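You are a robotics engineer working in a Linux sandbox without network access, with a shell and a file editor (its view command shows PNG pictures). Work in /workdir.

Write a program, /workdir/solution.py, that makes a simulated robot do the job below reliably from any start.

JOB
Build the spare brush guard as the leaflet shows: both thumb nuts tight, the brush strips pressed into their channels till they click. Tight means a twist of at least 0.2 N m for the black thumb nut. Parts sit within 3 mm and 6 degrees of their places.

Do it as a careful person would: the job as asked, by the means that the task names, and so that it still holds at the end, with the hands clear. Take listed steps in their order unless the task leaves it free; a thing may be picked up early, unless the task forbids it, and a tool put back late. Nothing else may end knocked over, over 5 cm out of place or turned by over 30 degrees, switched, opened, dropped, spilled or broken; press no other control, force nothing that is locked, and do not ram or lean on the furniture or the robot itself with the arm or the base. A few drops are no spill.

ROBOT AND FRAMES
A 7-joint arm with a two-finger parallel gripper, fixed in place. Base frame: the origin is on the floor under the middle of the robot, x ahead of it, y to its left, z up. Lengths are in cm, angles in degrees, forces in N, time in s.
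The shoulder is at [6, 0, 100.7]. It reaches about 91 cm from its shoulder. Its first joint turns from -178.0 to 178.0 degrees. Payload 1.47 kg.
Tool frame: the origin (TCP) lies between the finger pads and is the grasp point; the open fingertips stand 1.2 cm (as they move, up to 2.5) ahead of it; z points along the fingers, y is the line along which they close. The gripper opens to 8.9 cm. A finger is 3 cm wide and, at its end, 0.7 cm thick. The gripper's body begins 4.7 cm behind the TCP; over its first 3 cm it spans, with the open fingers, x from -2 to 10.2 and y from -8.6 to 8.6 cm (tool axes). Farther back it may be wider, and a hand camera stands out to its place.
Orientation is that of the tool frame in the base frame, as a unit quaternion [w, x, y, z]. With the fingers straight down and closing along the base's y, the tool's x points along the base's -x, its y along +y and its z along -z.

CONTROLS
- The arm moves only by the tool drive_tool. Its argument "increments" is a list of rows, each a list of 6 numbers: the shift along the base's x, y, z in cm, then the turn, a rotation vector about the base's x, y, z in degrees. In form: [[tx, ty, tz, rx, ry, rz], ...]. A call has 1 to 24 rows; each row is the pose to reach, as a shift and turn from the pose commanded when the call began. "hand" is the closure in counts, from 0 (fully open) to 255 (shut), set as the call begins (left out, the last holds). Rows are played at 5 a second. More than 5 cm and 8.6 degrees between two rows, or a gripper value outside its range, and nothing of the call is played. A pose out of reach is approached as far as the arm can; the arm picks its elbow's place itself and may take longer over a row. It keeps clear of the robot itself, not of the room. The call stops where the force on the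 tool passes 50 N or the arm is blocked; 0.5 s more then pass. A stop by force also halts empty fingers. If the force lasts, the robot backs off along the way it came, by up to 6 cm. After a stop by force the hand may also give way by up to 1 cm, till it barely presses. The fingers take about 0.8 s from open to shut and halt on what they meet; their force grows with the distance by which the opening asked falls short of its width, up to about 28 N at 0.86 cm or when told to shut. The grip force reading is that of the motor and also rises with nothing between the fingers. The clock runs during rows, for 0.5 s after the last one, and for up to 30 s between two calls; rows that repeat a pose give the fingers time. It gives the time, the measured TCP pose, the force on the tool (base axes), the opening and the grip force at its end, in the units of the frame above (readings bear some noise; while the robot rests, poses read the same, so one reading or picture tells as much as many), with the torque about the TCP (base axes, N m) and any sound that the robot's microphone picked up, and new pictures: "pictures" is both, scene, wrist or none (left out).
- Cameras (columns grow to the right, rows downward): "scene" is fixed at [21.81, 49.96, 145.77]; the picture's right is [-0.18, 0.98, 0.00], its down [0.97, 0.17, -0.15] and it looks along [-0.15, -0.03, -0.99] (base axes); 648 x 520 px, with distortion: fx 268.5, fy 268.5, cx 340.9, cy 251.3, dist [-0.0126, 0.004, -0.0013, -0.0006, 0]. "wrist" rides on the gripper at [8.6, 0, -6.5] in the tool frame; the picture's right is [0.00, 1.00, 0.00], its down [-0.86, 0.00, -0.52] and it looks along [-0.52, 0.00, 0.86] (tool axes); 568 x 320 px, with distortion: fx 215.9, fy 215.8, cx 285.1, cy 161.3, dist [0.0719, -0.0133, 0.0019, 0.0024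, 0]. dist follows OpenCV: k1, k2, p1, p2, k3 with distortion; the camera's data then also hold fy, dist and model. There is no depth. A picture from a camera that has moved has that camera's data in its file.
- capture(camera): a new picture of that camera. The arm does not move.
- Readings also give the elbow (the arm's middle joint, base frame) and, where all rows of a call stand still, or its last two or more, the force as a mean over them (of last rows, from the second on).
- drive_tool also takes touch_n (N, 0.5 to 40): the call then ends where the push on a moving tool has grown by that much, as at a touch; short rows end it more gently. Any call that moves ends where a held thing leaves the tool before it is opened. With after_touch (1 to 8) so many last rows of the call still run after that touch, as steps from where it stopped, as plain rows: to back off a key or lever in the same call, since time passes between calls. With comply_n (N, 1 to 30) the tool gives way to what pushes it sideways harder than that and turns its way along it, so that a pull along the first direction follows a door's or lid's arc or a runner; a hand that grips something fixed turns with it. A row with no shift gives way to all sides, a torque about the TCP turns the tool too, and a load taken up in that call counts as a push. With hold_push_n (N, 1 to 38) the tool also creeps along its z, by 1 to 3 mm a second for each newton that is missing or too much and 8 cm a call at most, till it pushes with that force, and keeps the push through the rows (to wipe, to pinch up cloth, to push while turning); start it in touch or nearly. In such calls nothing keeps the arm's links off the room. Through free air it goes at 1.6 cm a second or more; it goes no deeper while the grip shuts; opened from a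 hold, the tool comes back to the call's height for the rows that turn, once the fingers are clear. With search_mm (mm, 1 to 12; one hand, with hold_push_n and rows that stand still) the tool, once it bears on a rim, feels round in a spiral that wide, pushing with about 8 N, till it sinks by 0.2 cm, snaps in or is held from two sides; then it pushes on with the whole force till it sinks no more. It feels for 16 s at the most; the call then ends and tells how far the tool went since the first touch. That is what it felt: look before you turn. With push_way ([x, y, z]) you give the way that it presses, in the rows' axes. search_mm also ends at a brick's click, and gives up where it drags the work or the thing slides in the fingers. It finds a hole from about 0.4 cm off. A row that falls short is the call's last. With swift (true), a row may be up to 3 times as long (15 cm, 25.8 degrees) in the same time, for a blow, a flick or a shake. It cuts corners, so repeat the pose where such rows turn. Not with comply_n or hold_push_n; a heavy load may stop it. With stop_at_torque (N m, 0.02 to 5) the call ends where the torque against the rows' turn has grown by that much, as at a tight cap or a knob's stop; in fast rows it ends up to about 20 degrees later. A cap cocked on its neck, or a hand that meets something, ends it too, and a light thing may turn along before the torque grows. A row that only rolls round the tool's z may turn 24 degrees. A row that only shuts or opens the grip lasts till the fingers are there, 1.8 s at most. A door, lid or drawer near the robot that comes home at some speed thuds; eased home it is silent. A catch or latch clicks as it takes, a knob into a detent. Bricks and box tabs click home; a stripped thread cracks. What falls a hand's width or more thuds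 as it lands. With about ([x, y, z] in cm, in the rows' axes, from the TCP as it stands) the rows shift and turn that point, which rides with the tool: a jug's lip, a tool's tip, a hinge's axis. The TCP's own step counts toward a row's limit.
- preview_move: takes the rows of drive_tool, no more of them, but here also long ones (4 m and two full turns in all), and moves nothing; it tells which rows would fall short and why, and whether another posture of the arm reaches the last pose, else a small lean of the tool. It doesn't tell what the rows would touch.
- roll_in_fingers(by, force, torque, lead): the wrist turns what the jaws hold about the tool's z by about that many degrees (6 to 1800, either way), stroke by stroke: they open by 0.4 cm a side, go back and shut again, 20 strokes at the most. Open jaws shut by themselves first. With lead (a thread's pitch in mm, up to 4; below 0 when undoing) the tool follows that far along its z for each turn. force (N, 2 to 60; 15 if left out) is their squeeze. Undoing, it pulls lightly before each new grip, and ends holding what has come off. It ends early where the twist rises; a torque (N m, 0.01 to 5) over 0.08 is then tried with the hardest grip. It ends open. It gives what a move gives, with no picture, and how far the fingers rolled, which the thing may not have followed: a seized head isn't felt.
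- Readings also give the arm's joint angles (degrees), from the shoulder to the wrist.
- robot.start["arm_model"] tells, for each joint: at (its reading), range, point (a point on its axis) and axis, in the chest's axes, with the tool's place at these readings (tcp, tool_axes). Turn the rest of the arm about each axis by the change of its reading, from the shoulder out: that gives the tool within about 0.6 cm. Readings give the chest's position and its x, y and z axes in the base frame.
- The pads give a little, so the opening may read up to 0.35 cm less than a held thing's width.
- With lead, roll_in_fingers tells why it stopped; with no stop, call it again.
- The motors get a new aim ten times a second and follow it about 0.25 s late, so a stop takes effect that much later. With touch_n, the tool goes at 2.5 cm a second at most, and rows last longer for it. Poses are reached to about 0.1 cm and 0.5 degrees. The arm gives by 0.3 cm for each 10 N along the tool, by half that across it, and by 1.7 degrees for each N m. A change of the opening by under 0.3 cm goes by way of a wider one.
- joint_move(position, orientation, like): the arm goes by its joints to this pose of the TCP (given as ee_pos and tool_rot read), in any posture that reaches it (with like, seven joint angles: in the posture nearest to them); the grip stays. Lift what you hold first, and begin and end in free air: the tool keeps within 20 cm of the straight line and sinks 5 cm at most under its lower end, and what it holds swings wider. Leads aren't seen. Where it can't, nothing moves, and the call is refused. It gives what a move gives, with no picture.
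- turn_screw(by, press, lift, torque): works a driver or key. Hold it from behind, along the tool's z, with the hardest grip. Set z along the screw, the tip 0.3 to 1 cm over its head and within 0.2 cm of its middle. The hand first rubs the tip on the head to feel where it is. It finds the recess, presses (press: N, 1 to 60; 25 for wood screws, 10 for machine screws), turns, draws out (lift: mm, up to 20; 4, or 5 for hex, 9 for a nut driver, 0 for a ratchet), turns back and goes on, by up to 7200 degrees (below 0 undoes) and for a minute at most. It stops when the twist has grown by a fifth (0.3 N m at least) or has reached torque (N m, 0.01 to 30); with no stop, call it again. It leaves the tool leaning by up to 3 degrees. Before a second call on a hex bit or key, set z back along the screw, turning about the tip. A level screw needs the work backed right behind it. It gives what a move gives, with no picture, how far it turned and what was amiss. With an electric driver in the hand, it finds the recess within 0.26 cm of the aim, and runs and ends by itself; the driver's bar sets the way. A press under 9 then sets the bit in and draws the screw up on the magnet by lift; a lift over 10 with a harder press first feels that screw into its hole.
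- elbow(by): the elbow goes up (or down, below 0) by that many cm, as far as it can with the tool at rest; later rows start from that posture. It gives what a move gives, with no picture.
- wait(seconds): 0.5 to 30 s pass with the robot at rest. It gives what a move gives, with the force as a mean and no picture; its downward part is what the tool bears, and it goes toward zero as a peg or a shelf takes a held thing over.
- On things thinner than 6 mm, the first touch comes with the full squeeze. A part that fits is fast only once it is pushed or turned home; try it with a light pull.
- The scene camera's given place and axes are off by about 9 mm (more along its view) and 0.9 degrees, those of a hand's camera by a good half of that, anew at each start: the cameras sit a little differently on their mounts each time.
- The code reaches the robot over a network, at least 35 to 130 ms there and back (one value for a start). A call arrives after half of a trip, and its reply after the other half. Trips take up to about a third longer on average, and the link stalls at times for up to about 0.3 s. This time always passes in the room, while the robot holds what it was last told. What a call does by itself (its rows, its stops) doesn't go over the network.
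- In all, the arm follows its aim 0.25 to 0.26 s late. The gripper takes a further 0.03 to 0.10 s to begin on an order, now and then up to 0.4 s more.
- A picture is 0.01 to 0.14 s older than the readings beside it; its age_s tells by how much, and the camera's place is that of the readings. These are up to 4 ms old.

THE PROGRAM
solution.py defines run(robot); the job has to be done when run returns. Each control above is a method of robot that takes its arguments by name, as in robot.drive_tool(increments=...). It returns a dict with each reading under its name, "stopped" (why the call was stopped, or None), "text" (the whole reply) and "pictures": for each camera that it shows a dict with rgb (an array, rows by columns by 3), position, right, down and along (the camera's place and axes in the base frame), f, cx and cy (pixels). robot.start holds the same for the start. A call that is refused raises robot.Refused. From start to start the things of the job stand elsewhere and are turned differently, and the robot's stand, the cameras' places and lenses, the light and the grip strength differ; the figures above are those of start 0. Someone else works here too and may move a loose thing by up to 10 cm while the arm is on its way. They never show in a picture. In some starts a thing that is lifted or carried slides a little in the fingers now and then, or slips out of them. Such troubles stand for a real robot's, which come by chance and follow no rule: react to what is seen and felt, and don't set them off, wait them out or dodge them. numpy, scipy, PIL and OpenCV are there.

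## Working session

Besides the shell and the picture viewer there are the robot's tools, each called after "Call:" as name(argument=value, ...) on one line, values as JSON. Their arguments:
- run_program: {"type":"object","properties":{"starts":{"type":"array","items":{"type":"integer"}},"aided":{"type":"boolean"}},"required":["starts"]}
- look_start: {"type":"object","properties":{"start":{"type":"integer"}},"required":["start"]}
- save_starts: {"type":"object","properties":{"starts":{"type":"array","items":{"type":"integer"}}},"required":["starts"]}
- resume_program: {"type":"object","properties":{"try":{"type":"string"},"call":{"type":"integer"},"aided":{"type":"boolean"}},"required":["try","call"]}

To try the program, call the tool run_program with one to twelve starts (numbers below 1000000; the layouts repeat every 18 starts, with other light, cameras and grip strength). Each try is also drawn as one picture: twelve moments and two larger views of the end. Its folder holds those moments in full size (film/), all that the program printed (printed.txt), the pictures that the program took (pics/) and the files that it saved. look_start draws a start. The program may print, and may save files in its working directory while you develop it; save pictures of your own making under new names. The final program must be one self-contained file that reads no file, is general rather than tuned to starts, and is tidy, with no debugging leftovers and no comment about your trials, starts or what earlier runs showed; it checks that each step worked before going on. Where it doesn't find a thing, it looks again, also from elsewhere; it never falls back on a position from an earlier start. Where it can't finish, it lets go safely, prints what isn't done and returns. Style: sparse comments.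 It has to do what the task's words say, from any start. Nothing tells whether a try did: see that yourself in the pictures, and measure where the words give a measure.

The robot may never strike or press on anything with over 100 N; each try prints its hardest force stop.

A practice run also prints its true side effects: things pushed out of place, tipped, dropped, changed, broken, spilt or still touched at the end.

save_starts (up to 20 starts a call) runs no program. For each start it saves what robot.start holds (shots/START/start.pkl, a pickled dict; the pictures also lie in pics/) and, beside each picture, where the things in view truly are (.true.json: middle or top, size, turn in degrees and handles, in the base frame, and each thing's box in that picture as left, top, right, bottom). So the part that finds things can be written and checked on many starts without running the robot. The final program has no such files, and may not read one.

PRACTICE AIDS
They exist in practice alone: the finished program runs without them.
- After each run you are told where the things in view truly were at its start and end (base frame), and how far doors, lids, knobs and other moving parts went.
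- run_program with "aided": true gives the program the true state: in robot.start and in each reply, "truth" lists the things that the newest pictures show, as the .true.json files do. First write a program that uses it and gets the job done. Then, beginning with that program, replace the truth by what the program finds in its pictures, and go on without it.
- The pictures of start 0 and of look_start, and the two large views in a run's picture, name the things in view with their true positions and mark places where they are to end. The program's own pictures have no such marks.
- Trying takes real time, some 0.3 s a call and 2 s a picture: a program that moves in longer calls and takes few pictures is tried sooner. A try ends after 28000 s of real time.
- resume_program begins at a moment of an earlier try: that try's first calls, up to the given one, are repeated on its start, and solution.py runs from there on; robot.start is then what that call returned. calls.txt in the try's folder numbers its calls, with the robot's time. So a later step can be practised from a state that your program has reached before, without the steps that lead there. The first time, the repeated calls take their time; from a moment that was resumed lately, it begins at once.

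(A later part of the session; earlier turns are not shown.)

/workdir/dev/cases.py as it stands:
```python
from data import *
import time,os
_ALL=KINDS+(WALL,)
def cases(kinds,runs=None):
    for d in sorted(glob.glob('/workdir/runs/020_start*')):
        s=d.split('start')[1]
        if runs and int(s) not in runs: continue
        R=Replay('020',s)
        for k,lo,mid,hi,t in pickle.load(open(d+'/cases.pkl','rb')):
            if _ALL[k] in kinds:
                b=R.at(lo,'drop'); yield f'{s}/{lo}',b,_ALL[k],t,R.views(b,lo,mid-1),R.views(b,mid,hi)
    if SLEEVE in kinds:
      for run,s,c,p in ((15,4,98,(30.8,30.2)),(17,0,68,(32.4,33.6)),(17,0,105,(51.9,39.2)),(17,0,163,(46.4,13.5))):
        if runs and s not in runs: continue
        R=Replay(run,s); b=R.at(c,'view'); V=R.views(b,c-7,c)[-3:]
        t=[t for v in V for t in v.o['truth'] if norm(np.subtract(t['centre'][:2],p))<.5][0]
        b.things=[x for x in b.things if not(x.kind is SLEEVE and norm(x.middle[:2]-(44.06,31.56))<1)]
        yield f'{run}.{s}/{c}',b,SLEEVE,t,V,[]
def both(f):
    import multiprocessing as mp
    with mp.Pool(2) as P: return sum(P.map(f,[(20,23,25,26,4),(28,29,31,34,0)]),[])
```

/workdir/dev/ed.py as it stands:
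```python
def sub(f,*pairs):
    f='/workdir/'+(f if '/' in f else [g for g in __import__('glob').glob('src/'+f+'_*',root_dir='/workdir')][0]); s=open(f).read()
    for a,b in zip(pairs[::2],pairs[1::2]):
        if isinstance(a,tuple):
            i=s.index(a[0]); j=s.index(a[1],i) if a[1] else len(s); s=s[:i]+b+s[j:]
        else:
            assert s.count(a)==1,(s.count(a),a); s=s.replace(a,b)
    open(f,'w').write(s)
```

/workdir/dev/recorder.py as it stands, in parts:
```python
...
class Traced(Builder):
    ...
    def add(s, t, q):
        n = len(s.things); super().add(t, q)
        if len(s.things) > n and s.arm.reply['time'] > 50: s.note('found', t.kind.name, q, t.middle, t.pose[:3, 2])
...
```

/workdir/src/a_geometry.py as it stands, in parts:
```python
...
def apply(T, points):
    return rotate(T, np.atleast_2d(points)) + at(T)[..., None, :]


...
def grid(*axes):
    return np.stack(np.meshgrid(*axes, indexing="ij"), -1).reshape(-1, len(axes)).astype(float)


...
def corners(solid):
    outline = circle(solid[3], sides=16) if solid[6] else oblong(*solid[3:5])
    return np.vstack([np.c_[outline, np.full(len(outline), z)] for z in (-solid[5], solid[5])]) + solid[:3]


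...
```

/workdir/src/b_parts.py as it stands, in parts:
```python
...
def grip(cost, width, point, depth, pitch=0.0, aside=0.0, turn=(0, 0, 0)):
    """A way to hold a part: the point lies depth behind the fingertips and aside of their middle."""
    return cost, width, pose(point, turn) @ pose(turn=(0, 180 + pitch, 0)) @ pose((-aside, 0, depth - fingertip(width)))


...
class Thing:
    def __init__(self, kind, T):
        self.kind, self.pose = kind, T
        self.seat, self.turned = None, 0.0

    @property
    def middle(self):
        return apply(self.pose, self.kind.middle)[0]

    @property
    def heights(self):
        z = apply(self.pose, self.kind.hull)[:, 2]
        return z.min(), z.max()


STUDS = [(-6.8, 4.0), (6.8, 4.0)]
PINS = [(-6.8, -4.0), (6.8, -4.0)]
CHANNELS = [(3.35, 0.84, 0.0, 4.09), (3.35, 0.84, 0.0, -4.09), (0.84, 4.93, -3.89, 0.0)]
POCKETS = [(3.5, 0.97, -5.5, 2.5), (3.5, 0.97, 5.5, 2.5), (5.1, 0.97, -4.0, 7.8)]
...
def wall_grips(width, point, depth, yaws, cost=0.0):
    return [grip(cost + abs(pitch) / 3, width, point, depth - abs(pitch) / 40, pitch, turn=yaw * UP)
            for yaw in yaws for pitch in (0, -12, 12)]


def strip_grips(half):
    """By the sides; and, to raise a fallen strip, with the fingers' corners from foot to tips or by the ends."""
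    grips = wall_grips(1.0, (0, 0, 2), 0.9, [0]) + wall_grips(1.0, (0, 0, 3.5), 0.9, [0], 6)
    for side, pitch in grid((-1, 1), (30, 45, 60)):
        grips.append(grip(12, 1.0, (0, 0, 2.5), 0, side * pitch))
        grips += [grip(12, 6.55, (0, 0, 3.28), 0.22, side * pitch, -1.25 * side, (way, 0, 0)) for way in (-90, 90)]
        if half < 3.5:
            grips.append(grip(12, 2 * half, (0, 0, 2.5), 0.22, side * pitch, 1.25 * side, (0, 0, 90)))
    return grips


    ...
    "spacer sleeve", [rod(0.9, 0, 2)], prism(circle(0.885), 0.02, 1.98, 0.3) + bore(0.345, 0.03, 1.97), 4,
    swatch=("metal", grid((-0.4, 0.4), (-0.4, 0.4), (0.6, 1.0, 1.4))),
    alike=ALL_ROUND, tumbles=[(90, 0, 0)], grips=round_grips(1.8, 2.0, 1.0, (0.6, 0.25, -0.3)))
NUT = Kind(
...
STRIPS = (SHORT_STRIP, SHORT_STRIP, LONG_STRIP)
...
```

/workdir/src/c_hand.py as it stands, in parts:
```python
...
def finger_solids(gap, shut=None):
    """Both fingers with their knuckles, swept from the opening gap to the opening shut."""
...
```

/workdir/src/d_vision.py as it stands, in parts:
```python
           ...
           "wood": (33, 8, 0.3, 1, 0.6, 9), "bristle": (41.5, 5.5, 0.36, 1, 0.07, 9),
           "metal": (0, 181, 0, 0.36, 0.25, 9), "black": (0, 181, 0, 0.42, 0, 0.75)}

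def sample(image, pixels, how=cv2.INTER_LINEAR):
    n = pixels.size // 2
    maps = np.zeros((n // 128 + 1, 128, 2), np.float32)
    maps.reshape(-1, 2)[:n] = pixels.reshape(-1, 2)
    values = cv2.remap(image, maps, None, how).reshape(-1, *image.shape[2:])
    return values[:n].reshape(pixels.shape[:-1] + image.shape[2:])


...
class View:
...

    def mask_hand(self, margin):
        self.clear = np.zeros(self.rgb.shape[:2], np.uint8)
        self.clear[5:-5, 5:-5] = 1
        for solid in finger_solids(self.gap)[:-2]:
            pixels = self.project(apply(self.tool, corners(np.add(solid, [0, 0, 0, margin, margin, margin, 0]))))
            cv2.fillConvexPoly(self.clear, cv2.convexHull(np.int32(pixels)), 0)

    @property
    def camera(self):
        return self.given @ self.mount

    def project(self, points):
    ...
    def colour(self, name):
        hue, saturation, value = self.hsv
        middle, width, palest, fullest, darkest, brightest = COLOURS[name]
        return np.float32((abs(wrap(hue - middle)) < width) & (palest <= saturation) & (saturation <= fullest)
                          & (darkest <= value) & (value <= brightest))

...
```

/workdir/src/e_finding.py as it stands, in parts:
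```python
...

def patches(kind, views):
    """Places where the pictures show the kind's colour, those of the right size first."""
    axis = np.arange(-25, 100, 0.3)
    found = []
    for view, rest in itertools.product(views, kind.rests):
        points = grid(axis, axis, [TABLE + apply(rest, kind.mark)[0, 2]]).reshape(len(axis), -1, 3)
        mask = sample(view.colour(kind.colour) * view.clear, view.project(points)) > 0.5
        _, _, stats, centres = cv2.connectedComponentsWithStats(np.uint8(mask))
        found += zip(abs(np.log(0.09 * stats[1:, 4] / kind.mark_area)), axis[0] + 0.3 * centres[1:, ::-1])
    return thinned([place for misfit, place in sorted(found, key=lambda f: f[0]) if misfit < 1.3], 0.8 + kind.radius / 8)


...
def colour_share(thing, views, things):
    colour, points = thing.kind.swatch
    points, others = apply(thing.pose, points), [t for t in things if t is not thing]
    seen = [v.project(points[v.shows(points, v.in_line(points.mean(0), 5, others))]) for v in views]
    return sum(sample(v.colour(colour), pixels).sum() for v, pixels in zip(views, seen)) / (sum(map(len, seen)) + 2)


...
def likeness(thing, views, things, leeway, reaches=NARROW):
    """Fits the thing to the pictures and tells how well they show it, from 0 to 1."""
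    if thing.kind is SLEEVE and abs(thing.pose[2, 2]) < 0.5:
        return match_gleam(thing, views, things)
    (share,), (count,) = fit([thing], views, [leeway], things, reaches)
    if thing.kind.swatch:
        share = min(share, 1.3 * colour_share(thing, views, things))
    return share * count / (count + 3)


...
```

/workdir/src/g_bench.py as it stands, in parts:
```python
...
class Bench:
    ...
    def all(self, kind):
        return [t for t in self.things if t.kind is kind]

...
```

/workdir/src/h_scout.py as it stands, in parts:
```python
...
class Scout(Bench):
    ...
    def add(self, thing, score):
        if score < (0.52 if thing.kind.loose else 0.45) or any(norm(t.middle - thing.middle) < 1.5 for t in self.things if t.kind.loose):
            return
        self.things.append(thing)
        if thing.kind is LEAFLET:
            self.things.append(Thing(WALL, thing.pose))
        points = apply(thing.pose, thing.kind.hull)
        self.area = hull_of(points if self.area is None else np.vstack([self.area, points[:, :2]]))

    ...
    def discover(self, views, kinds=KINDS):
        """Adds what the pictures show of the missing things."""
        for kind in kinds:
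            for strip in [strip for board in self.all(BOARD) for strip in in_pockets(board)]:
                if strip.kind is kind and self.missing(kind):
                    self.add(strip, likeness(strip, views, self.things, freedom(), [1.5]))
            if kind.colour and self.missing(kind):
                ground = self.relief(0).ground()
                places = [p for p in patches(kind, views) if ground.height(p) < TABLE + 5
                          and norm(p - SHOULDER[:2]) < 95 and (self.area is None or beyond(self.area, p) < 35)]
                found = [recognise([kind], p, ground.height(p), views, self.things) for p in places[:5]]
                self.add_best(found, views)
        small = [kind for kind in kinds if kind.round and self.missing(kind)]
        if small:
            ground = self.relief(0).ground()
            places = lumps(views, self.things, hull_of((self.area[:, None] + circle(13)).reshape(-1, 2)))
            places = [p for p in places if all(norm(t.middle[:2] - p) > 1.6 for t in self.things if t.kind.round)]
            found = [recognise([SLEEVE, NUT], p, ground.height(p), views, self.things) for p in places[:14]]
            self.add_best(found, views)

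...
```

View /workdir/pics/a.png

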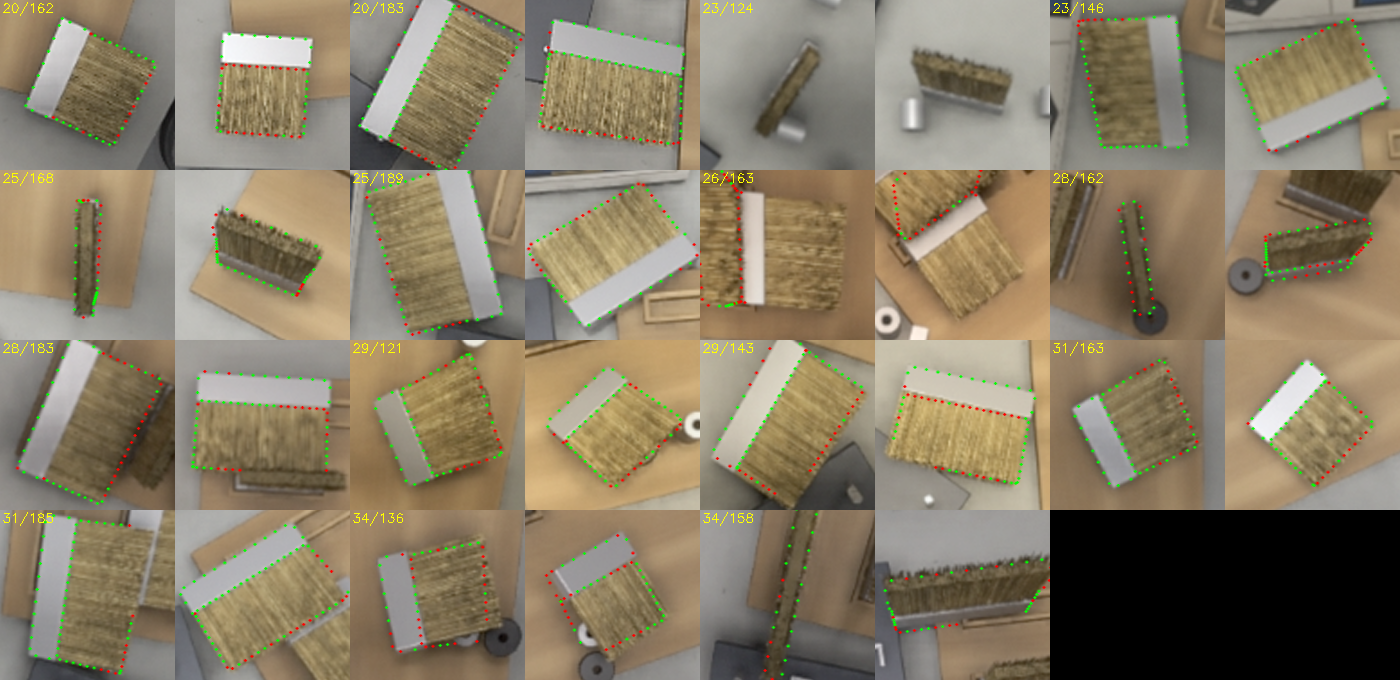

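```bash
cd /workdir/dev && python - <<'E'
from ed import sub
sub('b','''    swatch=("metal", grid((-0.4, 0.4), (-0.4, 0.4), (0.6, 1.0, 1.4))),
''','','''        return z.min(), z.max()
''','''        return z.min(), z.max()

    def clashes(self, other):
        points = apply(inv(other.pose) @ self.pose, (self.kind.skin + self.kind.middle) / 2)[:, None]
        return (abs(points - other.kind.solids[:, :3]) < other.kind.solids[:, 3:6] - 0.15).all(-1).any()
''','''        grips.append(grip(12, 1.0, (0, 0, 2.5), 0, side * pitch))
''','''        grips += [grip(12, 1.0, (0, 0, z), 0, side * angle) for z, angle in ((2.5, pitch), (4.0, 180 - pitch))]
''')
sub('d','''"metal": (0, 181, 0, 0.36, 0.25, 9), ''','',('    def mask_hand','    @property'),'''    def mask_hand(self, margin):
        self.clear = np.zeros(self.rgb.shape[:2], np.uint8)
        self.clear[5:-5, 5:-5] = 1
        self.blot(self.clear, self.tool, finger_solids(self.gap)[:-2], margin)

    def blot(self, mask, T, solids, margin):
        for solid in np.add(solids, [0, 0, 0, margin, margin, margin, 0]):
            cv2.fillConvexPoly(mask, cv2.convexHull(np.int32(self.project(apply(T, corners(solid))))), 0)

''')
sub('e','def patches(kind, views):','def patches(kind, views, things=()):','''        mask = sample(view.colour(kind.colour) * view.clear, view.project(points)) > 0.5
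        _, _, stats, centres = cv2.connectedComponentsWithStats(np.uint8(mask))''','''        mask = view.colour(kind.colour) * view.clear
        for strip in [t for t in things if t.kind in STRIPS]:
            view.blot(mask, strip.pose, strip.kind.solids, 0.3)
        _, _, stats, centres = cv2.connectedComponentsWithStats(np.uint8(sample(mask, view.project(points)) > 0.5))''',
'share = min(share, 1.3 * colour_share(thing, views, things))','share *= min(1, colour_share(thing, views, things) / 0.85)')
sub('h','in patches(kind, views) if','in patches(kind, views, self.things) if',
('        if score < (0.52','        self.things.append(thing)'),'''        loose = thing.kind.loose
        if score < (0.52 if loose else 0.45) or loose and any(t.kind.loose and thing.clashes(t) for t in self.things):
            return
''')
E
python t21.py strip; python t18.py | tail -40
```

```text
20/162 short b tilt 90 z [74.5, 75.7] 1s: TOOK q0.65 e0.10 tilt90 |  plan 24
20/183 long br tilt 89 z [73.9, 77.8] 2s: TOOK q0.66 e0.28 tilt83 |  plan 57
23/124 short b tilt 0 z [74.0, 80.7] 2s: TOOK q0.67 e0.05 tilt0 |  plan 3
23/146 long br tilt 95 z [74.0, 75.7] 1s: TOOK q0.65 e0.12 tilt99 |  plan inf
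25/168 short b tilt 0 z [74.6, 81.3] 3s: TOOK q0.74 e0.11 tilt180 |  plan 42
25/189 long br tilt 96 z [74.0, 76.8] 2s: TOOK q0.55 e0.15 tilt100 |  plan inf
26/163 short b tilt 95 z [74.6, 76.4] 5s: TOOK q0.56 e10.45 tilt90 |  plan 19
28/162 short b tilt 0 z [74.6, 81.3] 4s: TOOK q0.70 e0.11 tilt0 |  plan 5
28/183 long br tilt 89 z [75.1, 76.4] 2s: TOOK q0.60 e0.10 tilt90 |  plan inf
29/121 short b tilt 67 z [74.5, 78.2] 1s: TOOK q0.64 e0.10 tilt67 |  plan 12
29/143 long br tilt 81 z [73.9, 76.5] 2s: TOOK q0.65 e0.72 tilt90 |  plan inf
31/163 short b tilt 89 z [74.5, 75.8] 2s: TOOK q0.71 e0.20 tilt90 |  plan 15
31/185 long br tilt 79 z [75.1, 77.5] 5s: TOOK q0.71 e0.14 tilt77 |  plan inf
34/136 short b tilt 90 z [74.5, 78.2] 1s:  q0.54 e1.29 tilt90 | 
34/158 long br tilt 0 z [75.2, 81.9] 4s: TOOK q0.63 e0.30 tilt2 |  plan 1multiprocessing.pool.RemoteTraceback: 
"""
Traceback (most recent call last):
  File "/workdir/dev/t18.py", line 11, in work
    (sh,),(n,)=fit([th],V,[freedom()],b.things,[1.5]); col=colour_share(th,V,b.things)
                                                           ~~~~~~~~~~~~^^^^^^^^^^^^^^^
  File "/workdir/src/e_finding.py", line 48, in colour_share
    colour, points = thing.kind.swatch
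    ^^^^^^^^^^^^^^
TypeError: cannot unpack non-iterable NoneType object
"""

The above exception was the direct cause of the following exception:

Traceback (most recent call last):
  File "/workdir/dev/t18.py", line 18, in <module>
    res=both(work)
  File "/workdir/dev/cases.py", line 21, in both
    with mp.Pool(2) as P: return sum(P.map(f,[(20,23,25,26,4),(28,29,31,34,0)]),[])
                                     ~~~~~^^^^^^^^^^^^^^^^^^^^^^^^^^^^^^^^^^^^^
TypeError: cannot unpack non-iterable NoneType object
```

```bash
cd /workdir/dev && python - <<'E'
from ed import sub
sub('b',', (0, 90, 0), (180, 0, 0)], grips',', (0, 90, 0)], grips',('def strip_grips','def strip_kind'),'''def strip_grips(half):
    """By the sides; and, to move or raise a fallen strip, from foot to tips or by the ends."""
    grips = wall_grips(1.0, (0, 0, 2), 0.9, [0]) + wall_grips(1.0, (0, 0, 3.5), 0.9, [0], 6)
    for side, pitch in grid((-1, 1), (30, 45, 60)):
        grips.append(grip(12, 1.0, (0, 0, 2.5), 0, side * pitch))
        grips += [grip(12, 6.55, (0, 0, 3.28), 0.22, side * pitch, -1.25 * side, (way, 0, 0)) for way in (-90, 90)]
        if half < 3.5:
            grips.append(grip(12, 2 * half, (0, 0, 2.5), 0.22, side * pitch, 1.25 * side, (0, 0, 90)))
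    for way, x, depth in grid((-90, 90), (-0.45, 0, 0.45), (0.25, -0.15)):
        grips.append(grip(12 + 8 * abs(x) - 10 * depth, 6.55, (x * half, 0, 3.28), depth, turn=(way, 0, 0)))
        if half < 3.5:
            grips.append(grip(12 + 8 * abs(x) - 10 * depth, 2 * half, (0, 0, 2.8 + 4 * x), depth, way, turn=(0, 0, 90)))
    return grips


''')
E
sed -i 's/col=colour_share(th,V,b.things)/col=colour_share(th,V,b.things) if th.kind is NUT else 1./' t18.py
python t21.py strip; python t18.py | tail -40
```

```text
20/162 short b tilt 90 z [74.5, 75.7] 1s: TOOK q0.65 e0.10 tilt90 |  plan 24
20/183 long br tilt 89 z [73.9, 77.8] 1s: TOOK q0.66 e0.28 tilt83 |  plan 57
23/124 short b tilt 0 z [74.0, 80.7] 2s: TOOK q0.67 e0.05 tilt0 |  plan 3
23/146 long br tilt 95 z [74.0, 75.7] 1s: TOOK q0.64 e0.12 tilt99 |  plan inf
25/168 short b tilt 0 z [74.6, 81.3] 2s: TOOK q0.70 e0.12 tilt0 |  plan 0
25/189 long br tilt 96 z [74.0, 76.8] 1s: TOOK q0.56 e0.15 tilt100 |  plan inf
26/163 short b tilt 95 z [74.6, 76.4] 4s: TOOK q0.56 e10.45 tilt90 |  plan 19
28/162 short b tilt 0 z [74.6, 81.3] 3s: TOOK q0.70 e0.11 tilt0 |  plan 5
28/183 long br tilt 89 z [75.1, 76.4] 1s: TOOK q0.59 e0.10 tilt90 |  plan inf
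29/121 short b tilt 67 z [74.5, 78.2] 1s: TOOK q0.64 e0.10 tilt67 |  plan 12
29/143 long br tilt 81 z [73.9, 76.5] 1s: TOOK q0.65 e0.72 tilt90 |  plan inf
31/163 short b tilt 89 z [74.5, 75.8] 1s: TOOK q0.71 e0.20 tilt90 |  plan 15
31/185 long br tilt 79 z [75.1, 77.5] 4s: TOOK q0.71 e0.14 tilt77 |  plan 81
34/136 short b tilt 90 z [74.5, 78.2] 1s:  q0.54 e1.29 tilt90 | 
34/158 long br tilt 0 z [75.2, 81.9] 4s: TOOK q0.64 e0.28 tilt2 |  plan 1
20/118 nut 180 0 nut 179 e=0.07 q=0.83 sh=0.83 col=0.95 210 w=87.48 r=0.67 e2=0.57 q2=0.80 w2=74.06 da=7.24
25/143 eve 90 1 eve 89 e=0.09 q=0.66 sh=0.77 col=1.00 143 w=31.54 r=0.46 e2=0.04 q2=0.63 w2=41.69 da=3.00
31/119 nut 65 0 nut 0 e=0.45 q=0.58 sh=0.59 col=0.95 138 w=41.49 r=0.58 e2=0.04 q2=0.74 w2=52.10 da=63.83
31/141 eve 17 0 eve 0 e=0.41 q=0.75 sh=0.78 col=1.00 160 w=73.74 r=0.55 e2=0.12 q2=0.76 w2=87.60 da=12.61
34/107 eve 90 1 eve 89 e=0.25 q=0.71 sh=0.54 col=1.00 170 w=21.44 r=0.49 e2=0.25 q2=0.68 w2=30.71 da=3.00
17.0/68 eve 90 0 eve 89 e=0.08 q=0.67 sh=0.67 col=1.00 160 w=19.89 r=0.39
17.0/105 eve 90 0 eve 89 e=0.04 q=0.68 sh=0.71 col=1.00 136 w=27.40 r=0.50

23/30 eve 0 5 nut 89 e=18.55 q=0.58 sh=0.66 col=0.78 96 w=14.19 r=0.29 [52.9  35.31 76.45]
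23/53 eve 90 0 nut 0 e=6.29 q=0.98 sh=1.00 col=0.95 150 w=88.33 r=0.70 [30.51 37.02 74.83]
23/75 eve 90 0 nut 0 e=14.60 q=0.95 sh=0.97 col=0.95 149 w=90.28 r=0.68 [30.51 37.02 74.83]
25/30 eve 0 7 eve 0 e=16.03 q=0.56 sh=0.58 col=1.00 86 w=10.90 r=0.30 [45.89 27.87 76.2 ]
25/143 eve 90 0 nut 89 e=3.68 q=0.73 sh=0.74 col=0.92 118 w=31.13 r=0.52 [59.17 29.45 75.25]
28/29 eve 0 6 eve 0 e=35.12 q=0.57 sh=0.73 col=1.00 11 w=-1.30 r=0.30 [65.31 49.32 75.  ]
28/29 eve 0 7 eve 0 e=9.61 q=0.58 sh=0.56 col=1.00 78 w=-1.92 r=0.29 [41.75 38.53 75.55]
28/51 nut 90 2 nut 89 e=41.53 q=0.59 sh=0.59 col=0.82 51 w=17.69 r=0.30 [64.34 51.45 75.25]
31/97 eve 0 7 eve 0 e=33.96 q=0.58 sh=0.62 col=1.00 50 w=3.17 r=0.27 [51.7  18.27 75.55]
34/57 eve 180 7 nut 89 e=26.39 q=0.65 sh=0.68 col=0.86 93 w=10.43 r=0.29 [43.5  26.57 76.45]
34/107 eve 90 0 nut 0 e=24.86 q=0.90 sh=0.92 col=0.92 113 w=55.77 r=0.51 [60.48 12.11 74.83]
17.0/105 eve 90 1 eve 89 e=20.22 q=0.66 sh=0.70 col=1.00 136 w=25.82 r=0.42 [32.48 33.58 74.9 ]
```

```bash
cd /workdir && ls && wc -l src/* && cat build.sh && tar czf bak/src_1710.tgz src dev/*.py && cat src/a_geometry.py src/b_parts.py src/c_hand.py
```

```text
__pycache__
bak
build.sh
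data
dev
ov.py
pics
runs
shots
solution.py
src
start0
  137 src/a_geometry.py
  214 src/b_parts.py
  104 src/c_hand.py
  204 src/d_vision.py
  120 src/e_finding.py
  106 src/f_arm.py
  179 src/g_bench.py
  134 src/h_scout.py
  199 src/i_builder.py
  103 src/j_job.py
 1500 total
#!/bin/bash
cd /workdir; for f in src/[a-z]_*.py "$@"; do cat $f; printf '\n\n'; done | head -n -2 > solution.py; python -m py_compile solution.py
"""Builds the spare brush guard. Lengths are in cm, angles in degrees, poses are 4x4 matrices."""
import collections
import itertools

import cv2
import numpy as np
from numpy.linalg import inv, norm
from scipy.spatial.transform import Rotation

UP = np.array([0.0, 0.0, 1.0])
SHOULDER = np.array([6.0, 0.0, 100.7])
TABLE = 74.0
TIGHT = 0.2  # N m
THREAD = 2200  # how far a thumb nut turns from where it takes the thread till it is tight
PATIENCE = 8  # setbacks allowed for each part


class Trouble(Exception):
    """A step did not work out; it may be tried again."""


# ---------------------------------------------------------------- geometry

def pose(shift=(0, 0, 0), turn=(0, 0, 0)):
    shift, turn = np.broadcast_arrays(np.asarray(shift, float), np.asarray(turn, float))
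    T = np.zeros(shift.shape[:-1] + (4, 4))
    R = Rotation.from_rotvec(np.radians(turn.reshape(-1, 3))).as_matrix()
    T[..., :3, :3] = R.reshape(shift.shape + (3,))
    T[..., :3, 3] = shift
    T[..., 3, 3] = 1
    return T


def spin(angle):
    return pose(turn=np.multiply.outer(angle, UP))


def raised(T, height):
    return pose(np.multiply.outer(height, UP)) @ T


def at(T):
    return T[..., :3, 3]


def turn_of(T):
    return Rotation.from_matrix(T[..., :3, :3]).as_rotvec(degrees=True)


def nudged(T, shift=(0, 0, 0), turn=(0, 0, 0)):
    """T shifted, and turned about its own origin, along the base's axes."""
    return pose(at(T) + shift, turn) @ pose(-at(T)) @ T


def rotate(T, vectors):
    return vectors @ np.swapaxes(T[..., :3, :3], -1, -2)


def apply(T, points):
    return rotate(T, np.atleast_2d(points)) + at(T)[..., None, :]


def unit(v):
    return v / (norm(v, axis=-1, keepdims=True) + 1e-12)


def dot(a, b):
    return (a * b).sum(-1)


def wrap(angle):
    return (angle + 180) % 360 - 180


def heading(v):
    return np.degrees(np.arctan2(v[..., 1], v[..., 0]))


def grid(*axes):
    return np.stack(np.meshgrid(*axes, indexing="ij"), -1).reshape(-1, len(axes)).astype(float)


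def span(half, step):
    n = int(round(half / step))
    return np.arange(-n, n + 1) * step


def box(x0, x1, y0, y1, z0, z1):
    """A solid: its middle, its half sizes and whether it is round."""
    return [(x0 + x1) / 2, (y0 + y1) / 2, (z0 + z1) / 2, abs(x1 - x0) / 2, abs(y1 - y0) / 2, (z1 - z0) / 2, 0]


def rod(radius, z0, z1, x=0.0, y=0.0):
    return [x, y, (z0 + z1) / 2, radius, radius, (z1 - z0) / 2, 1]


def oblong(half_x, half_y, x=0.0, y=0.0):
    return np.array([(-1, -1), (1, -1), (1, 1), (-1, 1)]) * [half_x, half_y] + [x, y]


def circle(radius, x=0.0, y=0.0, sides=24):
    a = np.arange(sides) * 2 * np.pi / sides
    return radius * np.c_[np.cos(a), np.sin(a)] + [x, y]


def corners(solid):
    outline = circle(solid[3], sides=16) if solid[6] else oblong(*solid[3:5])
    return np.vstack([np.c_[outline, np.full(len(outline), z)] for z in (-solid[5], solid[5])]) + solid[:3]


def skin(solid, step):
    half = np.array(solid[3:6])
    points = grid(*(np.linspace(-h, h, int(np.ceil(2 * h / step)) + 1) for h in half))
    return points[(abs(points) > half - 1e-6).any(1)] + solid[:3]


def hidden(points, eye, solids, grow=0.0):
    """Which points the solids hide from the eye."""
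    ray = (eye - points)[:, None] + 1e-9
    start = points[:, None] - solids[:, :3]
    half = solids[:, 3:6] + grow
    a, b = (-half - start) / ray, (half - start) / ray
    enter, leave = np.minimum(a, b).max(-1), np.maximum(a, b).min(-1)
    enter, leave = np.maximum(enter, 0), np.minimum(leave, 1)
    nearest = np.clip(-dot(start[..., :2], ray[..., :2]) / dot(ray[..., :2], ray[..., :2]), enter, leave)
    within = norm(start[..., :2] + nearest[..., None] * ray[..., :2], axis=-1) < half[:, 0]
    return ((enter < leave) & (within | (solids[:, 6] == 0))).any(1)


def hull_of(points):
    return cv2.convexHull(np.float32(points)[:, :2].copy())[:, 0].astype(float)


def beyond(outline, points):
    """How far the points lie outside a convex outline; below 0 inside it."""
    normals = unit((np.roll(outline, -1, 0) - outline)[:, ::-1] * [1, -1])
    return (points[..., :2] @ normals.T - dot(outline, normals)).max(-1)
# ---------------------------------------------------------------- the things

def edge(a, b, face, other, step=0.5):
    """Rows of: point, direction, and the normals of both faces, each as long as its face is wide."""
    a, b = np.array(a, float), np.array(b, float)
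    n = max(1, round(norm(b - a) / step))
    return [[*a + (b - a) * (i + 0.5) / n, *unit(b - a), *face, *other] for i in range(n)]


def marking(outline, z, step=0.5):
    return [row for a, b in zip(outline, np.roll(outline, -1, 0))
            for row in edge((*a, z), (*b, z), 9 * UP, 9 * UP, step)]


def prism(outline, z0, z1, step=0.5, top=2.0, foot=True):
    rows = []
    sides = np.cross(np.c_[np.roll(outline, -1, 0) - outline, np.zeros(len(outline))], UP)
    for a, b, side, before in zip(outline, np.roll(outline, -1, 0), sides, np.roll(sides, 1, 0)):
        wall = unit(side) * (z1 - z0)
        rows += edge((*a, z1), (*b, z1), top * UP, wall, step)
        if foot:
            rows += edge((*a, z0), (*b, z0), -top * UP, wall, step)
            rows += edge((*a, z0), (*a, z1), 1e-3 * side, 1e-3 * before, step)
    return rows


def bore(radius, z0, z1, x=0.0, y=0.0):
    rim = circle(radius, x, y, 12)
    return marking(rim, z1) + [row[:6] + [0, 0, -9] * 2 for row in marking(rim, z0)]


def fingertip(gap):
    """How far the fingertips stand ahead of the TCP."""
    return np.sqrt(5.5 ** 2 - (gap / 2 - 0.9) ** 2) - 3.0


def grip(cost, width, point, depth, pitch=0.0, aside=0.0, turn=(0, 0, 0)):
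    """A way to hold a part: the point lies depth behind the fingertips and aside of their middle."""
    return cost, width, pose(point, turn) @ pose(turn=(0, 180 + pitch, 0)) @ pose((-aside, 0, depth - fingertip(width)))


class Kind:
    """One sort of thing. Its frame has the origin under its middle and z up, as it is built in.

    It is sought by its mark (colour, middle, area) and told by its edges and its swatch (colour, points).
    alike are the turns about z that change nothing, tumbles the other ways in which it may lie."""

    def __init__(self, name, solids, edges, number=1, mark=None, swatch=None, alike=(0,), tumbles=(), grips=()):
        self.name, self.number, self.swatch, self.loose = name, number, swatch, bool(grips)
        self.solids, self.edges = np.array(solids, float), np.array(edges, float)
        self.hull = np.vstack([corners(s) for s in self.solids])
        self.middle = (self.hull.min(0) + self.hull.max(0)) / 2
        self.radius = norm(self.hull - self.middle, axis=1).max()
        self.colour, self.mark, self.mark_area = mark or (None, self.middle, 0)
        self.alike = spin(np.array(alike, float))
        self.round = len(alike) > 4
        self.rests = [np.eye(4)]
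        for turn in tumbles:
            T = pose(turn=turn) @ pose(-self.middle)
            self.rests.append(raised(T, -apply(T, self.hull)[:, 2].min()))
        if grips:
            self.skin = np.vstack([corners(s) if s[6] else skin(s, 1.0) for s in self.solids])
            self.grip_costs, self.widths, self.grips = map(np.array, zip(*grips))


class Thing:
    def __init__(self, kind, T):
        self.kind, self.pose = kind, T
        self.seat, self.turned = None, 0.0

    @property
    def middle(self):
        return apply(self.pose, self.kind.middle)[0]

    @property
    def heights(self):
        z = apply(self.pose, self.kind.hull)[:, 2]
        return z.min(), z.max()

    def clashes(self, other):
        points = apply(inv(other.pose) @ self.pose, (self.kind.skin + self.kind.middle) / 2)[:, None]
        return (abs(points - other.kind.solids[:, :3]) < other.kind.solids[:, 3:6] - 0.15).all(-1).any()


STUDS = [(-6.8, 4.0), (6.8, 4.0)]
PINS = [(-6.8, -4.0), (6.8, -4.0)]
CHANNELS = [(3.35, 0.84, 0.0, 4.09), (3.35, 0.84, 0.0, -4.09), (0.84, 4.93, -3.89, 0.0)]
POCKETS = [(3.5, 0.97, -5.5, 2.5), (3.5, 0.97, 5.5, 2.5), (5.1, 0.97, -4.0, 7.8)]
KNURL = 2.47
ALL_ROUND = range(0, 360, 15)


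def fence(sx, sy):
    outline = np.array([(1.62, 4.56), (2.96, 4.56), (2.96, 1.62), (3.14, 1.62), (3.14, 4.74), (1.62, 4.74)])
    return prism((outline * [sx, sy])[::int(sx * sy)], 1.2, 1.64, 0.9, 1e-3)


def bevelled(half_x, half_y, bevel):
    ends = np.stack([oblong(half_x, half_y - bevel), oblong(half_x - bevel, half_y)], 1)
    return np.vstack([pair[::(-1) ** i] for i, pair in enumerate(ends)])


def round_grips(width, length, height, depths):
    upright = [grip(abs(pitch) / 8 + 8 * (depths[0] - depth) ** 2 + 5 * abs(aside),
                    width, (0, 0, height), depth - abs(pitch) / 60, pitch, aside)
               for pitch, depth, aside in grid((0, -10, 10, -20, 20), depths, (0, -0.9, 0.9))]
    slanted = [grip(8 - 8 * depth + 2 * abs(aside), width, (0, 0, height), depth, side * pitch, aside)
               for pitch, side, aside, depth in grid(range(30, 151, 15), (-1, 1), (-0.8, 0, 0.8), (0, 0.2, 0.45))]
    by_ends = [grip(12 - 8 * depth + 2 * abs(aside), length, (0, 0, length / 2), depth, 0, aside, (90, 0, 0))
               for aside, depth in grid((-1.1, 0, 1.1), (-0.1, 0.5))]
    return upright + slanted + by_ends


def wall_grips(width, point, depth, yaws, cost=0.0):
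    return [grip(cost + abs(pitch) / 3, width, point, depth - abs(pitch) / 40, pitch, turn=yaw * UP)
            for yaw in yaws for pitch in (0, -12, 12)]


def strip_grips(half):
    """By the sides; and, to move or raise a fallen strip, from foot to tips or by the ends."""
    grips = wall_grips(1.0, (0, 0, 2), 0.9, [0]) + wall_grips(1.0, (0, 0, 3.5), 0.9, [0], 6)
    for side, pitch in grid((-1, 1), (30, 45, 60)):
        grips.append(grip(12, 1.0, (0, 0, 2.5), 0, side * pitch))
        grips += [grip(12, 6.55, (0, 0, 3.28), 0.22, side * pitch, -1.25 * side, (way, 0, 0)) for way in (-90, 90)]
        if half < 3.5:
            grips.append(grip(12, 2 * half, (0, 0, 2.5), 0.22, side * pitch, 1.25 * side, (0, 0, 90)))
    for way, x, depth in grid((-90, 90), (-0.45, 0, 0.45), (0.25, -0.15)):
        grips.append(grip(12 + 8 * abs(x) - 10 * depth, 6.55, (x * half, 0, 3.28), depth, turn=(way, 0, 0)))
        if half < 3.5:
            grips.append(grip(12 + 8 * abs(x) - 10 * depth, 2 * half, (0, 0, 2.8 + 4 * x), depth, way, turn=(0, 0, 90)))
    return grips


def strip_kind(name, number, half):
    bristles = np.array(prism(oblong(half - 0.08, 0.42), 2.0, 6.5, 0.5, 1e-3))
    bristles[:, :2] *= 1 + np.outer(bristles[:, 2] - 2, (0.022 / half, 0.073))
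    spine = np.array(prism(oblong(half, 0.5), 0, 2, 0.8, 1e-3))
    return Kind(
        name, [box(-half, half, -0.5, 0.5, 0, 2), box(0.06 - half, half - 0.06, -0.44, 0.44, 2, 6.55)],
        np.vstack([bristles, spine[spine[:, 2] < 1.9]]), number, mark=("bristle", (0, 0, 4.3), 7 * half),
        swatch=("bristle", grid(span(half - 0.6, 0.4), [0], (2.8, 3.8, 4.8, 5.8))),
        alike=(0, 180), tumbles=[(90, 0, 0), (0, 90, 0)], grips=strip_grips(half))


def leaflet_edges():
    face = pose(turn=(75, 0, 0))
    lines = [((-21, 0.5), (21, 0.5)), ((-21, 0.5), (-21, 22)), ((21, 0.5), (21, 22))]
    drawing = oblong(5.1, 3.3, 13.5, 5.0)
    lines += zip(drawing, np.roll(drawing, -1, 0))
    return [row for a, b in lines
            for row in edge(*apply(face, [(*a, 0), (*b, 0)]), 9 * face[:3, 2], 9 * face[:3, 2], 1.0)]


LEAFLET = Kind(
    "leaflet", [box(-21, 21, 0.268 * z, 12, z, z + 1) for z in range(30)], leaflet_edges(),
    mark=("red", (13.5, 1.27, 4.73), 14), swatch=("blue", grid((9.2, 9.7, 16.3, 17, 17.7), [0.9], (3, 3.5, 4, 4.5))))
WALL = Kind("wall behind the leaflet", [box(-90, 90, 12, 60, 0, 90)], [])
BOARD = Kind(
    "board", [box(-11, 11, -10.5, 10.5, 0, 0.55)] + [box(x - a, x + a, y - b, y + b, 0.6, 1.2) for a, b, x, y in POCKETS],
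    prism(oblong(11.03, 10.53), 0.15, 0.51, 0.8, 1e-3), mark=("wood", (0, -1, 0.6), 380))
PLATE = Kind(
    "foot plate", [box(-9, 9, -6, 6, 0.29, 1.16)] + [rod(0.3, 1.2, 5.2, *p) for p in STUDS]
    + [rod(0.3, 1.2, 2.6, *p) for p in PINS]
    + [box(sx * x, sx * 3.14, sy * y, sy * 4.74, 1.2, 1.64)
       for sx, sy in oblong(1, 1) for x, y in ((1.62, 4.56), (2.96, 1.62))],
    prism(oblong(9, 6), 0.29, 1.14, 0.6, 1e-3) + marking(oblong(3, 0.3, 0, -5.5), 1.22)
    + [row for sx, sy in oblong(1, 1) for row in fence(sx, sy)],
    mark=("yellow", (0, -5.5, 1.2), 4.5))
PAN = Kind(
    "catch pan", [box(-2.7, 2.7, -4.3, 4.3, 0.1, 0.2)]
    + [box(-2.55, 2.55, s * 4.1, s * 4.39, 0.15, 1.56) for s in (-1, 1)]
    + [box(s * 2.5, s * 2.8, -4.15, 4.15, 0.15, 1.56) for s in (-1, 1)],
    prism(bevelled(2.78, 4.37, 0.27), 0.17, 1.57, 0.5, 1e-3) + marking(oblong(2.44, 4.03), 0.27, 0.8)
    + marking(oblong(2.55, 4.14), 1.55),
    mark=("red", (0, 0, 0.8), 52), alike=(0, 180), grips=wall_grips(5.6, (0, 0, 1.6), 0.92, [90]))
CARRIER = Kind(
    "brush carrier", [box(s * 3.01, s * 8.19, -5.4, 5.4, 0, 0.6) for s in (-1, 1)]
    + [box(-3.05, 3.05, s * 3.25, s * 5.4, 0, 0.6) for s in (-1, 1)]
    + [box(x - a, x + a, y - b, y + b, 0.6, 1.4) for a, b, x, y in CHANNELS],
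    prism(oblong(8.19, 5.4), 0, 0.6, 0.6) + [row for p in STUDS for row in bore(0.356, 0, 0.6, *p)]
    + [row for z, face in ((0, -UP), (0.6, UP)) for row in edge((3.01, -3, z), (3.01, 3, z), face, (-0.6, 0, 0))]
    + [row for channel in CHANNELS for row in prism(oblong(*channel), 0.6, 1.4, 0.8, 0.3, False)],
    mark=("blue", (0, 0, 0.4), 150),
    grips=wall_grips(1.7, (0, 4.09, 1.4), 0.62, [0, 180]) + wall_grips(1.7, (0, -4.09, 1.4), 0.62, [0, 180], 3)
    + wall_grips(1.7, (-3.89, 0, 1.4), 0.62, [-90, 90], 2))
SLEEVE = Kind(
    "spacer sleeve", [rod(0.9, 0, 2)], prism(circle(0.885), 0.02, 1.98, 0.3) + bore(0.345, 0.03, 1.97), 4,
    alike=ALL_ROUND, tumbles=[(90, 0, 0)], grips=round_grips(1.8, 2.0, 1.0, (0.6, 0.25, -0.3)))
NUT = Kind(
    "thumb nut", [rod(1.25, 0.7, 1.66), rod(0.72, 0, 0.7)],
    prism(circle(1.255, sides=32), 0.71, 1.61, 0.3) + prism(circle(0.74, sides=16), 0, 0.7, 0.3) + bore(0.31, 0, 1.7), 2,
    swatch=("black", grid((-0.5, 0.5), (-0.5, 0.5), (0.9, 1.2, 1.5))),
    alike=ALL_ROUND, tumbles=[(180, 0, 0), (90, 0, 0), (52, 0, 0)], grips=round_grips(KNURL, 1.68, 1.2, (0.65, 0.3)))
SHORT_STRIP = strip_kind("short brush strip", 2, 2.93)
LONG_STRIP = strip_kind("long brush strip", 1, 4.55)
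STRIPS = (SHORT_STRIP, SHORT_STRIP, LONG_STRIP)
KINDS = (LEAFLET, PLATE, BOARD, CARRIER, PAN, LONG_STRIP, SHORT_STRIP, SLEEVE, NUT)


class Seat:
    """A part's place on the foot plate. It meets its guides entry above it, and is let go at most loose above it."""

    def __init__(self, kind, place, entry, loose=0.0, yaw=0.0):
        self.kind, self.pose, self.entry, self.loose = kind, pose(place, yaw * UP), entry, loose


SEATS = [
    Seat(PAN, (0, 0, 1.2), 0.5),
    *(Seat(SLEEVE, (*p, 1.2), 4.0) for p in STUDS),
    *(Seat(SLEEVE, (*p, 1.2), 1.4) for p in PINS),
    Seat(CARRIER, (0, 0, 3.2), 2.0),
    *(Seat(NUT, (*p, 3.8), 1.4, loose=0.55) for p in STUDS),
    Seat(LONG_STRIP, (*CHANNELS[2][2:], 3.8), 0.8, yaw=90),
    *(Seat(SHORT_STRIP, (*channel[2:], 3.8), 0.8) for channel in CHANNELS[:2])]
# ---------------------------------------------------------------- the arm's shape and reach

DOWN = pose(turn=(180, 0, 0))
CAMERA = np.array([[0, -0.8563, -0.5165, 8.6], [1, 0, 0, 0], [0, -0.5165, 0.8563, -6.5], [0, 0, 0, 1]])


def finger_solids(gap, shut=None):
    """Both fingers with their knuckles, swept from the opening gap to the opening shut."""
    shut = gap if shut is None else shut
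    tip, inner, outer = fingertip(shut), shut / 2, gap / 2
    widths = [outer + w for w in (0.75, 1.25, 1.8, 2.5, 3.2)] + [6.2 + 0.27 * gap]
    levels = [tip - d for d in (0, 1.7, 4.0, 4.6, 5.3, 5.85)] + [-9]
    return [box(-1.5, 1.5, side * inner, side * y, z0, z1)
            for y, z1, z0 in zip(widths, levels, levels[1:]) for side in (-1, 1)]


BODY = np.vstack([skin(s, 1.4) for s in (
    box(-2.2, 2.2, -4.7, 4.7, -7.7, -4.5), box(-4.3, 4.3, -5.5, 5.5, -14, -7.4), box(-6, -4, -2, 2, -13.5, -9.2),
    box(7, 10.8, -2.5, 2.5, -10, -4.9), box(4, 9, -2, 2, -14, -9), box(-5, 5, -7, 7, -17, -14))])


def hand_points(gap, shut=None):
    return np.vstack([skin(s, 0.75 if i < 4 else 1.1) for i, s in enumerate(finger_solids(gap, shut))] + [BODY])


def to_coords(T):
    """Place, lean (a level rotation vector) and yaw, the yaw counted on from the arm's heading."""
    z = T[..., :3, 2]
    lean = unit(np.cross(z, UP)) * np.degrees(np.arccos(np.clip(-z[..., 2:], -1, 1)))
    out = heading(at(T) - SHOULDER)
    yaw = out + wrap(heading((pose(turn=-lean) @ T)[..., :3, 0]) - out)
    return np.concatenate([at(T), lean[..., :2], yaw[..., None]], -1)


def from_coords(q):
    return pose(q[..., :3], q[..., 3:] * [1, 1, 0]) @ spin(q[..., 5]) @ DOWN


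def posture(tools):
    """How awkward each pose is with the elbow up (inf: out of reach), and points under the wrist and forearm."""
    x, z = tools[:, :3, 0], tools[:, :3, 2]
    flange = at(tools) - 24.7 * z - SHOULDER
    side = np.zeros_like(z)
    for _ in range(5):
        wrist = flange - 7.6 * side
        far, out = norm(wrist, axis=1), unit(wrist * [1, 1, 0])
        slope = np.arcsin(wrist[:, 2] / far) - np.arccos(np.clip((far ** 2 + 346) / (70.2 * far), -1, 1)) - 0.2225
        forearm = out * np.cos(slope)[:, None] + UP * np.sin(slope)[:, None]
        usual = unit(np.cross(z, np.cross(UP, out)))
        across = forearm - dot(forearm, z)[:, None] * z
        bend = dot(across, usual)
        side = unit(across + np.maximum(0.25 - bend, 0)[:, None] * usual)
    twist = np.maximum(np.degrees(np.arccos(np.clip(dot(side, x), -1, 1))),
                       abs(to_coords(tools)[:, 5] - heading(at(tools) - SHOULDER)))
    strain = (twist / 120) ** 4 + np.maximum(far - 61.5, 0) ** 2 / 4 + 6 * np.maximum(0.25 - bend, 0)
    fine = (far < 64.4) & (far > 20) & (norm(wrist[:, :2], axis=1) > 14) & (twist < 166)
    axis = np.stack([flange + 5 * z, flange - 4 * z] + [wrist - k * forearm for k in (0, 7, 14)], 1) + SHOULDER
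    under = 6.5 * unit(grid((-1, 0, 1), (-1, 0, 1), (-1, -0.01)))
    return np.where(fine, strain, np.inf), (axis[:, :, None] + under).reshape(len(tools), -1, 3)


class Relief:
    """The height of whatever stands on the table, every outline widened by a margin."""
    ORIGIN, SCALE, CELLS = np.array([-30.0, -30.0]), 8, 1100

    def __init__(self, things, margin):
        self.map = np.full((self.CELLS, self.CELLS), TABLE, np.float32)
        solids = [apply(t.pose, corners(s)) for t in things for s in t.kind.solids]
        for points in sorted(solids, key=lambda p: p[:, 2].max()):
            outline = cv2.convexHull(np.int32(np.round((points[:, :2] - self.ORIGIN) * self.SCALE * 16)))
            top = float(points[:, 2].max())
            cv2.fillConvexPoly(self.map, outline, top, shift=4)
            cv2.polylines(self.map, [outline], True, top, max(1, round(2 * margin * self.SCALE)), shift=4)

    def ground(self):
        """Leaves only what is broad enough to lie on."""
        self.map = cv2.morphologyEx(self.map, cv2.MORPH_OPEN, np.ones((9, 9)))
        return self

    def height(self, points):
        cell = ((points[..., :2] - self.ORIGIN) * self.SCALE + 0.5).astype(np.int32).clip(0, self.CELLS - 1)
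        return self.map[cell[..., 1], cell[..., 0]]

    def overlap(self, points):
        """By how much each set of points must rise to be clear."""
        return (self.height(points) - points[..., 2]).max(-1)


def holds(kind, T, reliefs, grips, widths):
    """For each way round and each grip on a part at T: the cost, the tool's pose, the lift that the fingers need."""
    variants = kind.alike
    if kind is SLEEVE:
        variants = np.vstack([variants, variants @ pose((0, 0, 2), (180, 0, 0))])
    tools = (T @ variants[:, None] @ grips).reshape(-1, 4, 4)
    cost, limbs = posture(tools)
    cost += 10 * abs(tools[:, 2, 1])
    cost[(tools[:, 2, 2] > -0.42) | (abs(tools[:, 2, 1]) > 0.35)] = np.inf
    lift = np.zeros(len(tools))
    points = {width: hand_points(width + 1.0, width) for width in set(widths)}
    for i in np.flatnonzero(np.isfinite(cost)):
        hand = np.vstack([apply(tools[i], points[widths[i % len(widths)]]), limbs[i]])
        lift[i] = max(0.0, reliefs[0].overlap(hand) + 0.15)
        cost[i] += sum(weight * (relief.overlap(hand) > lift[i]) for relief, weight in zip(reliefs[1:], (6, 2, 0.7)))
    return [a.reshape(len(variants), -1, *a.shape[1:]) for a in (cost, tools, lift)]
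```

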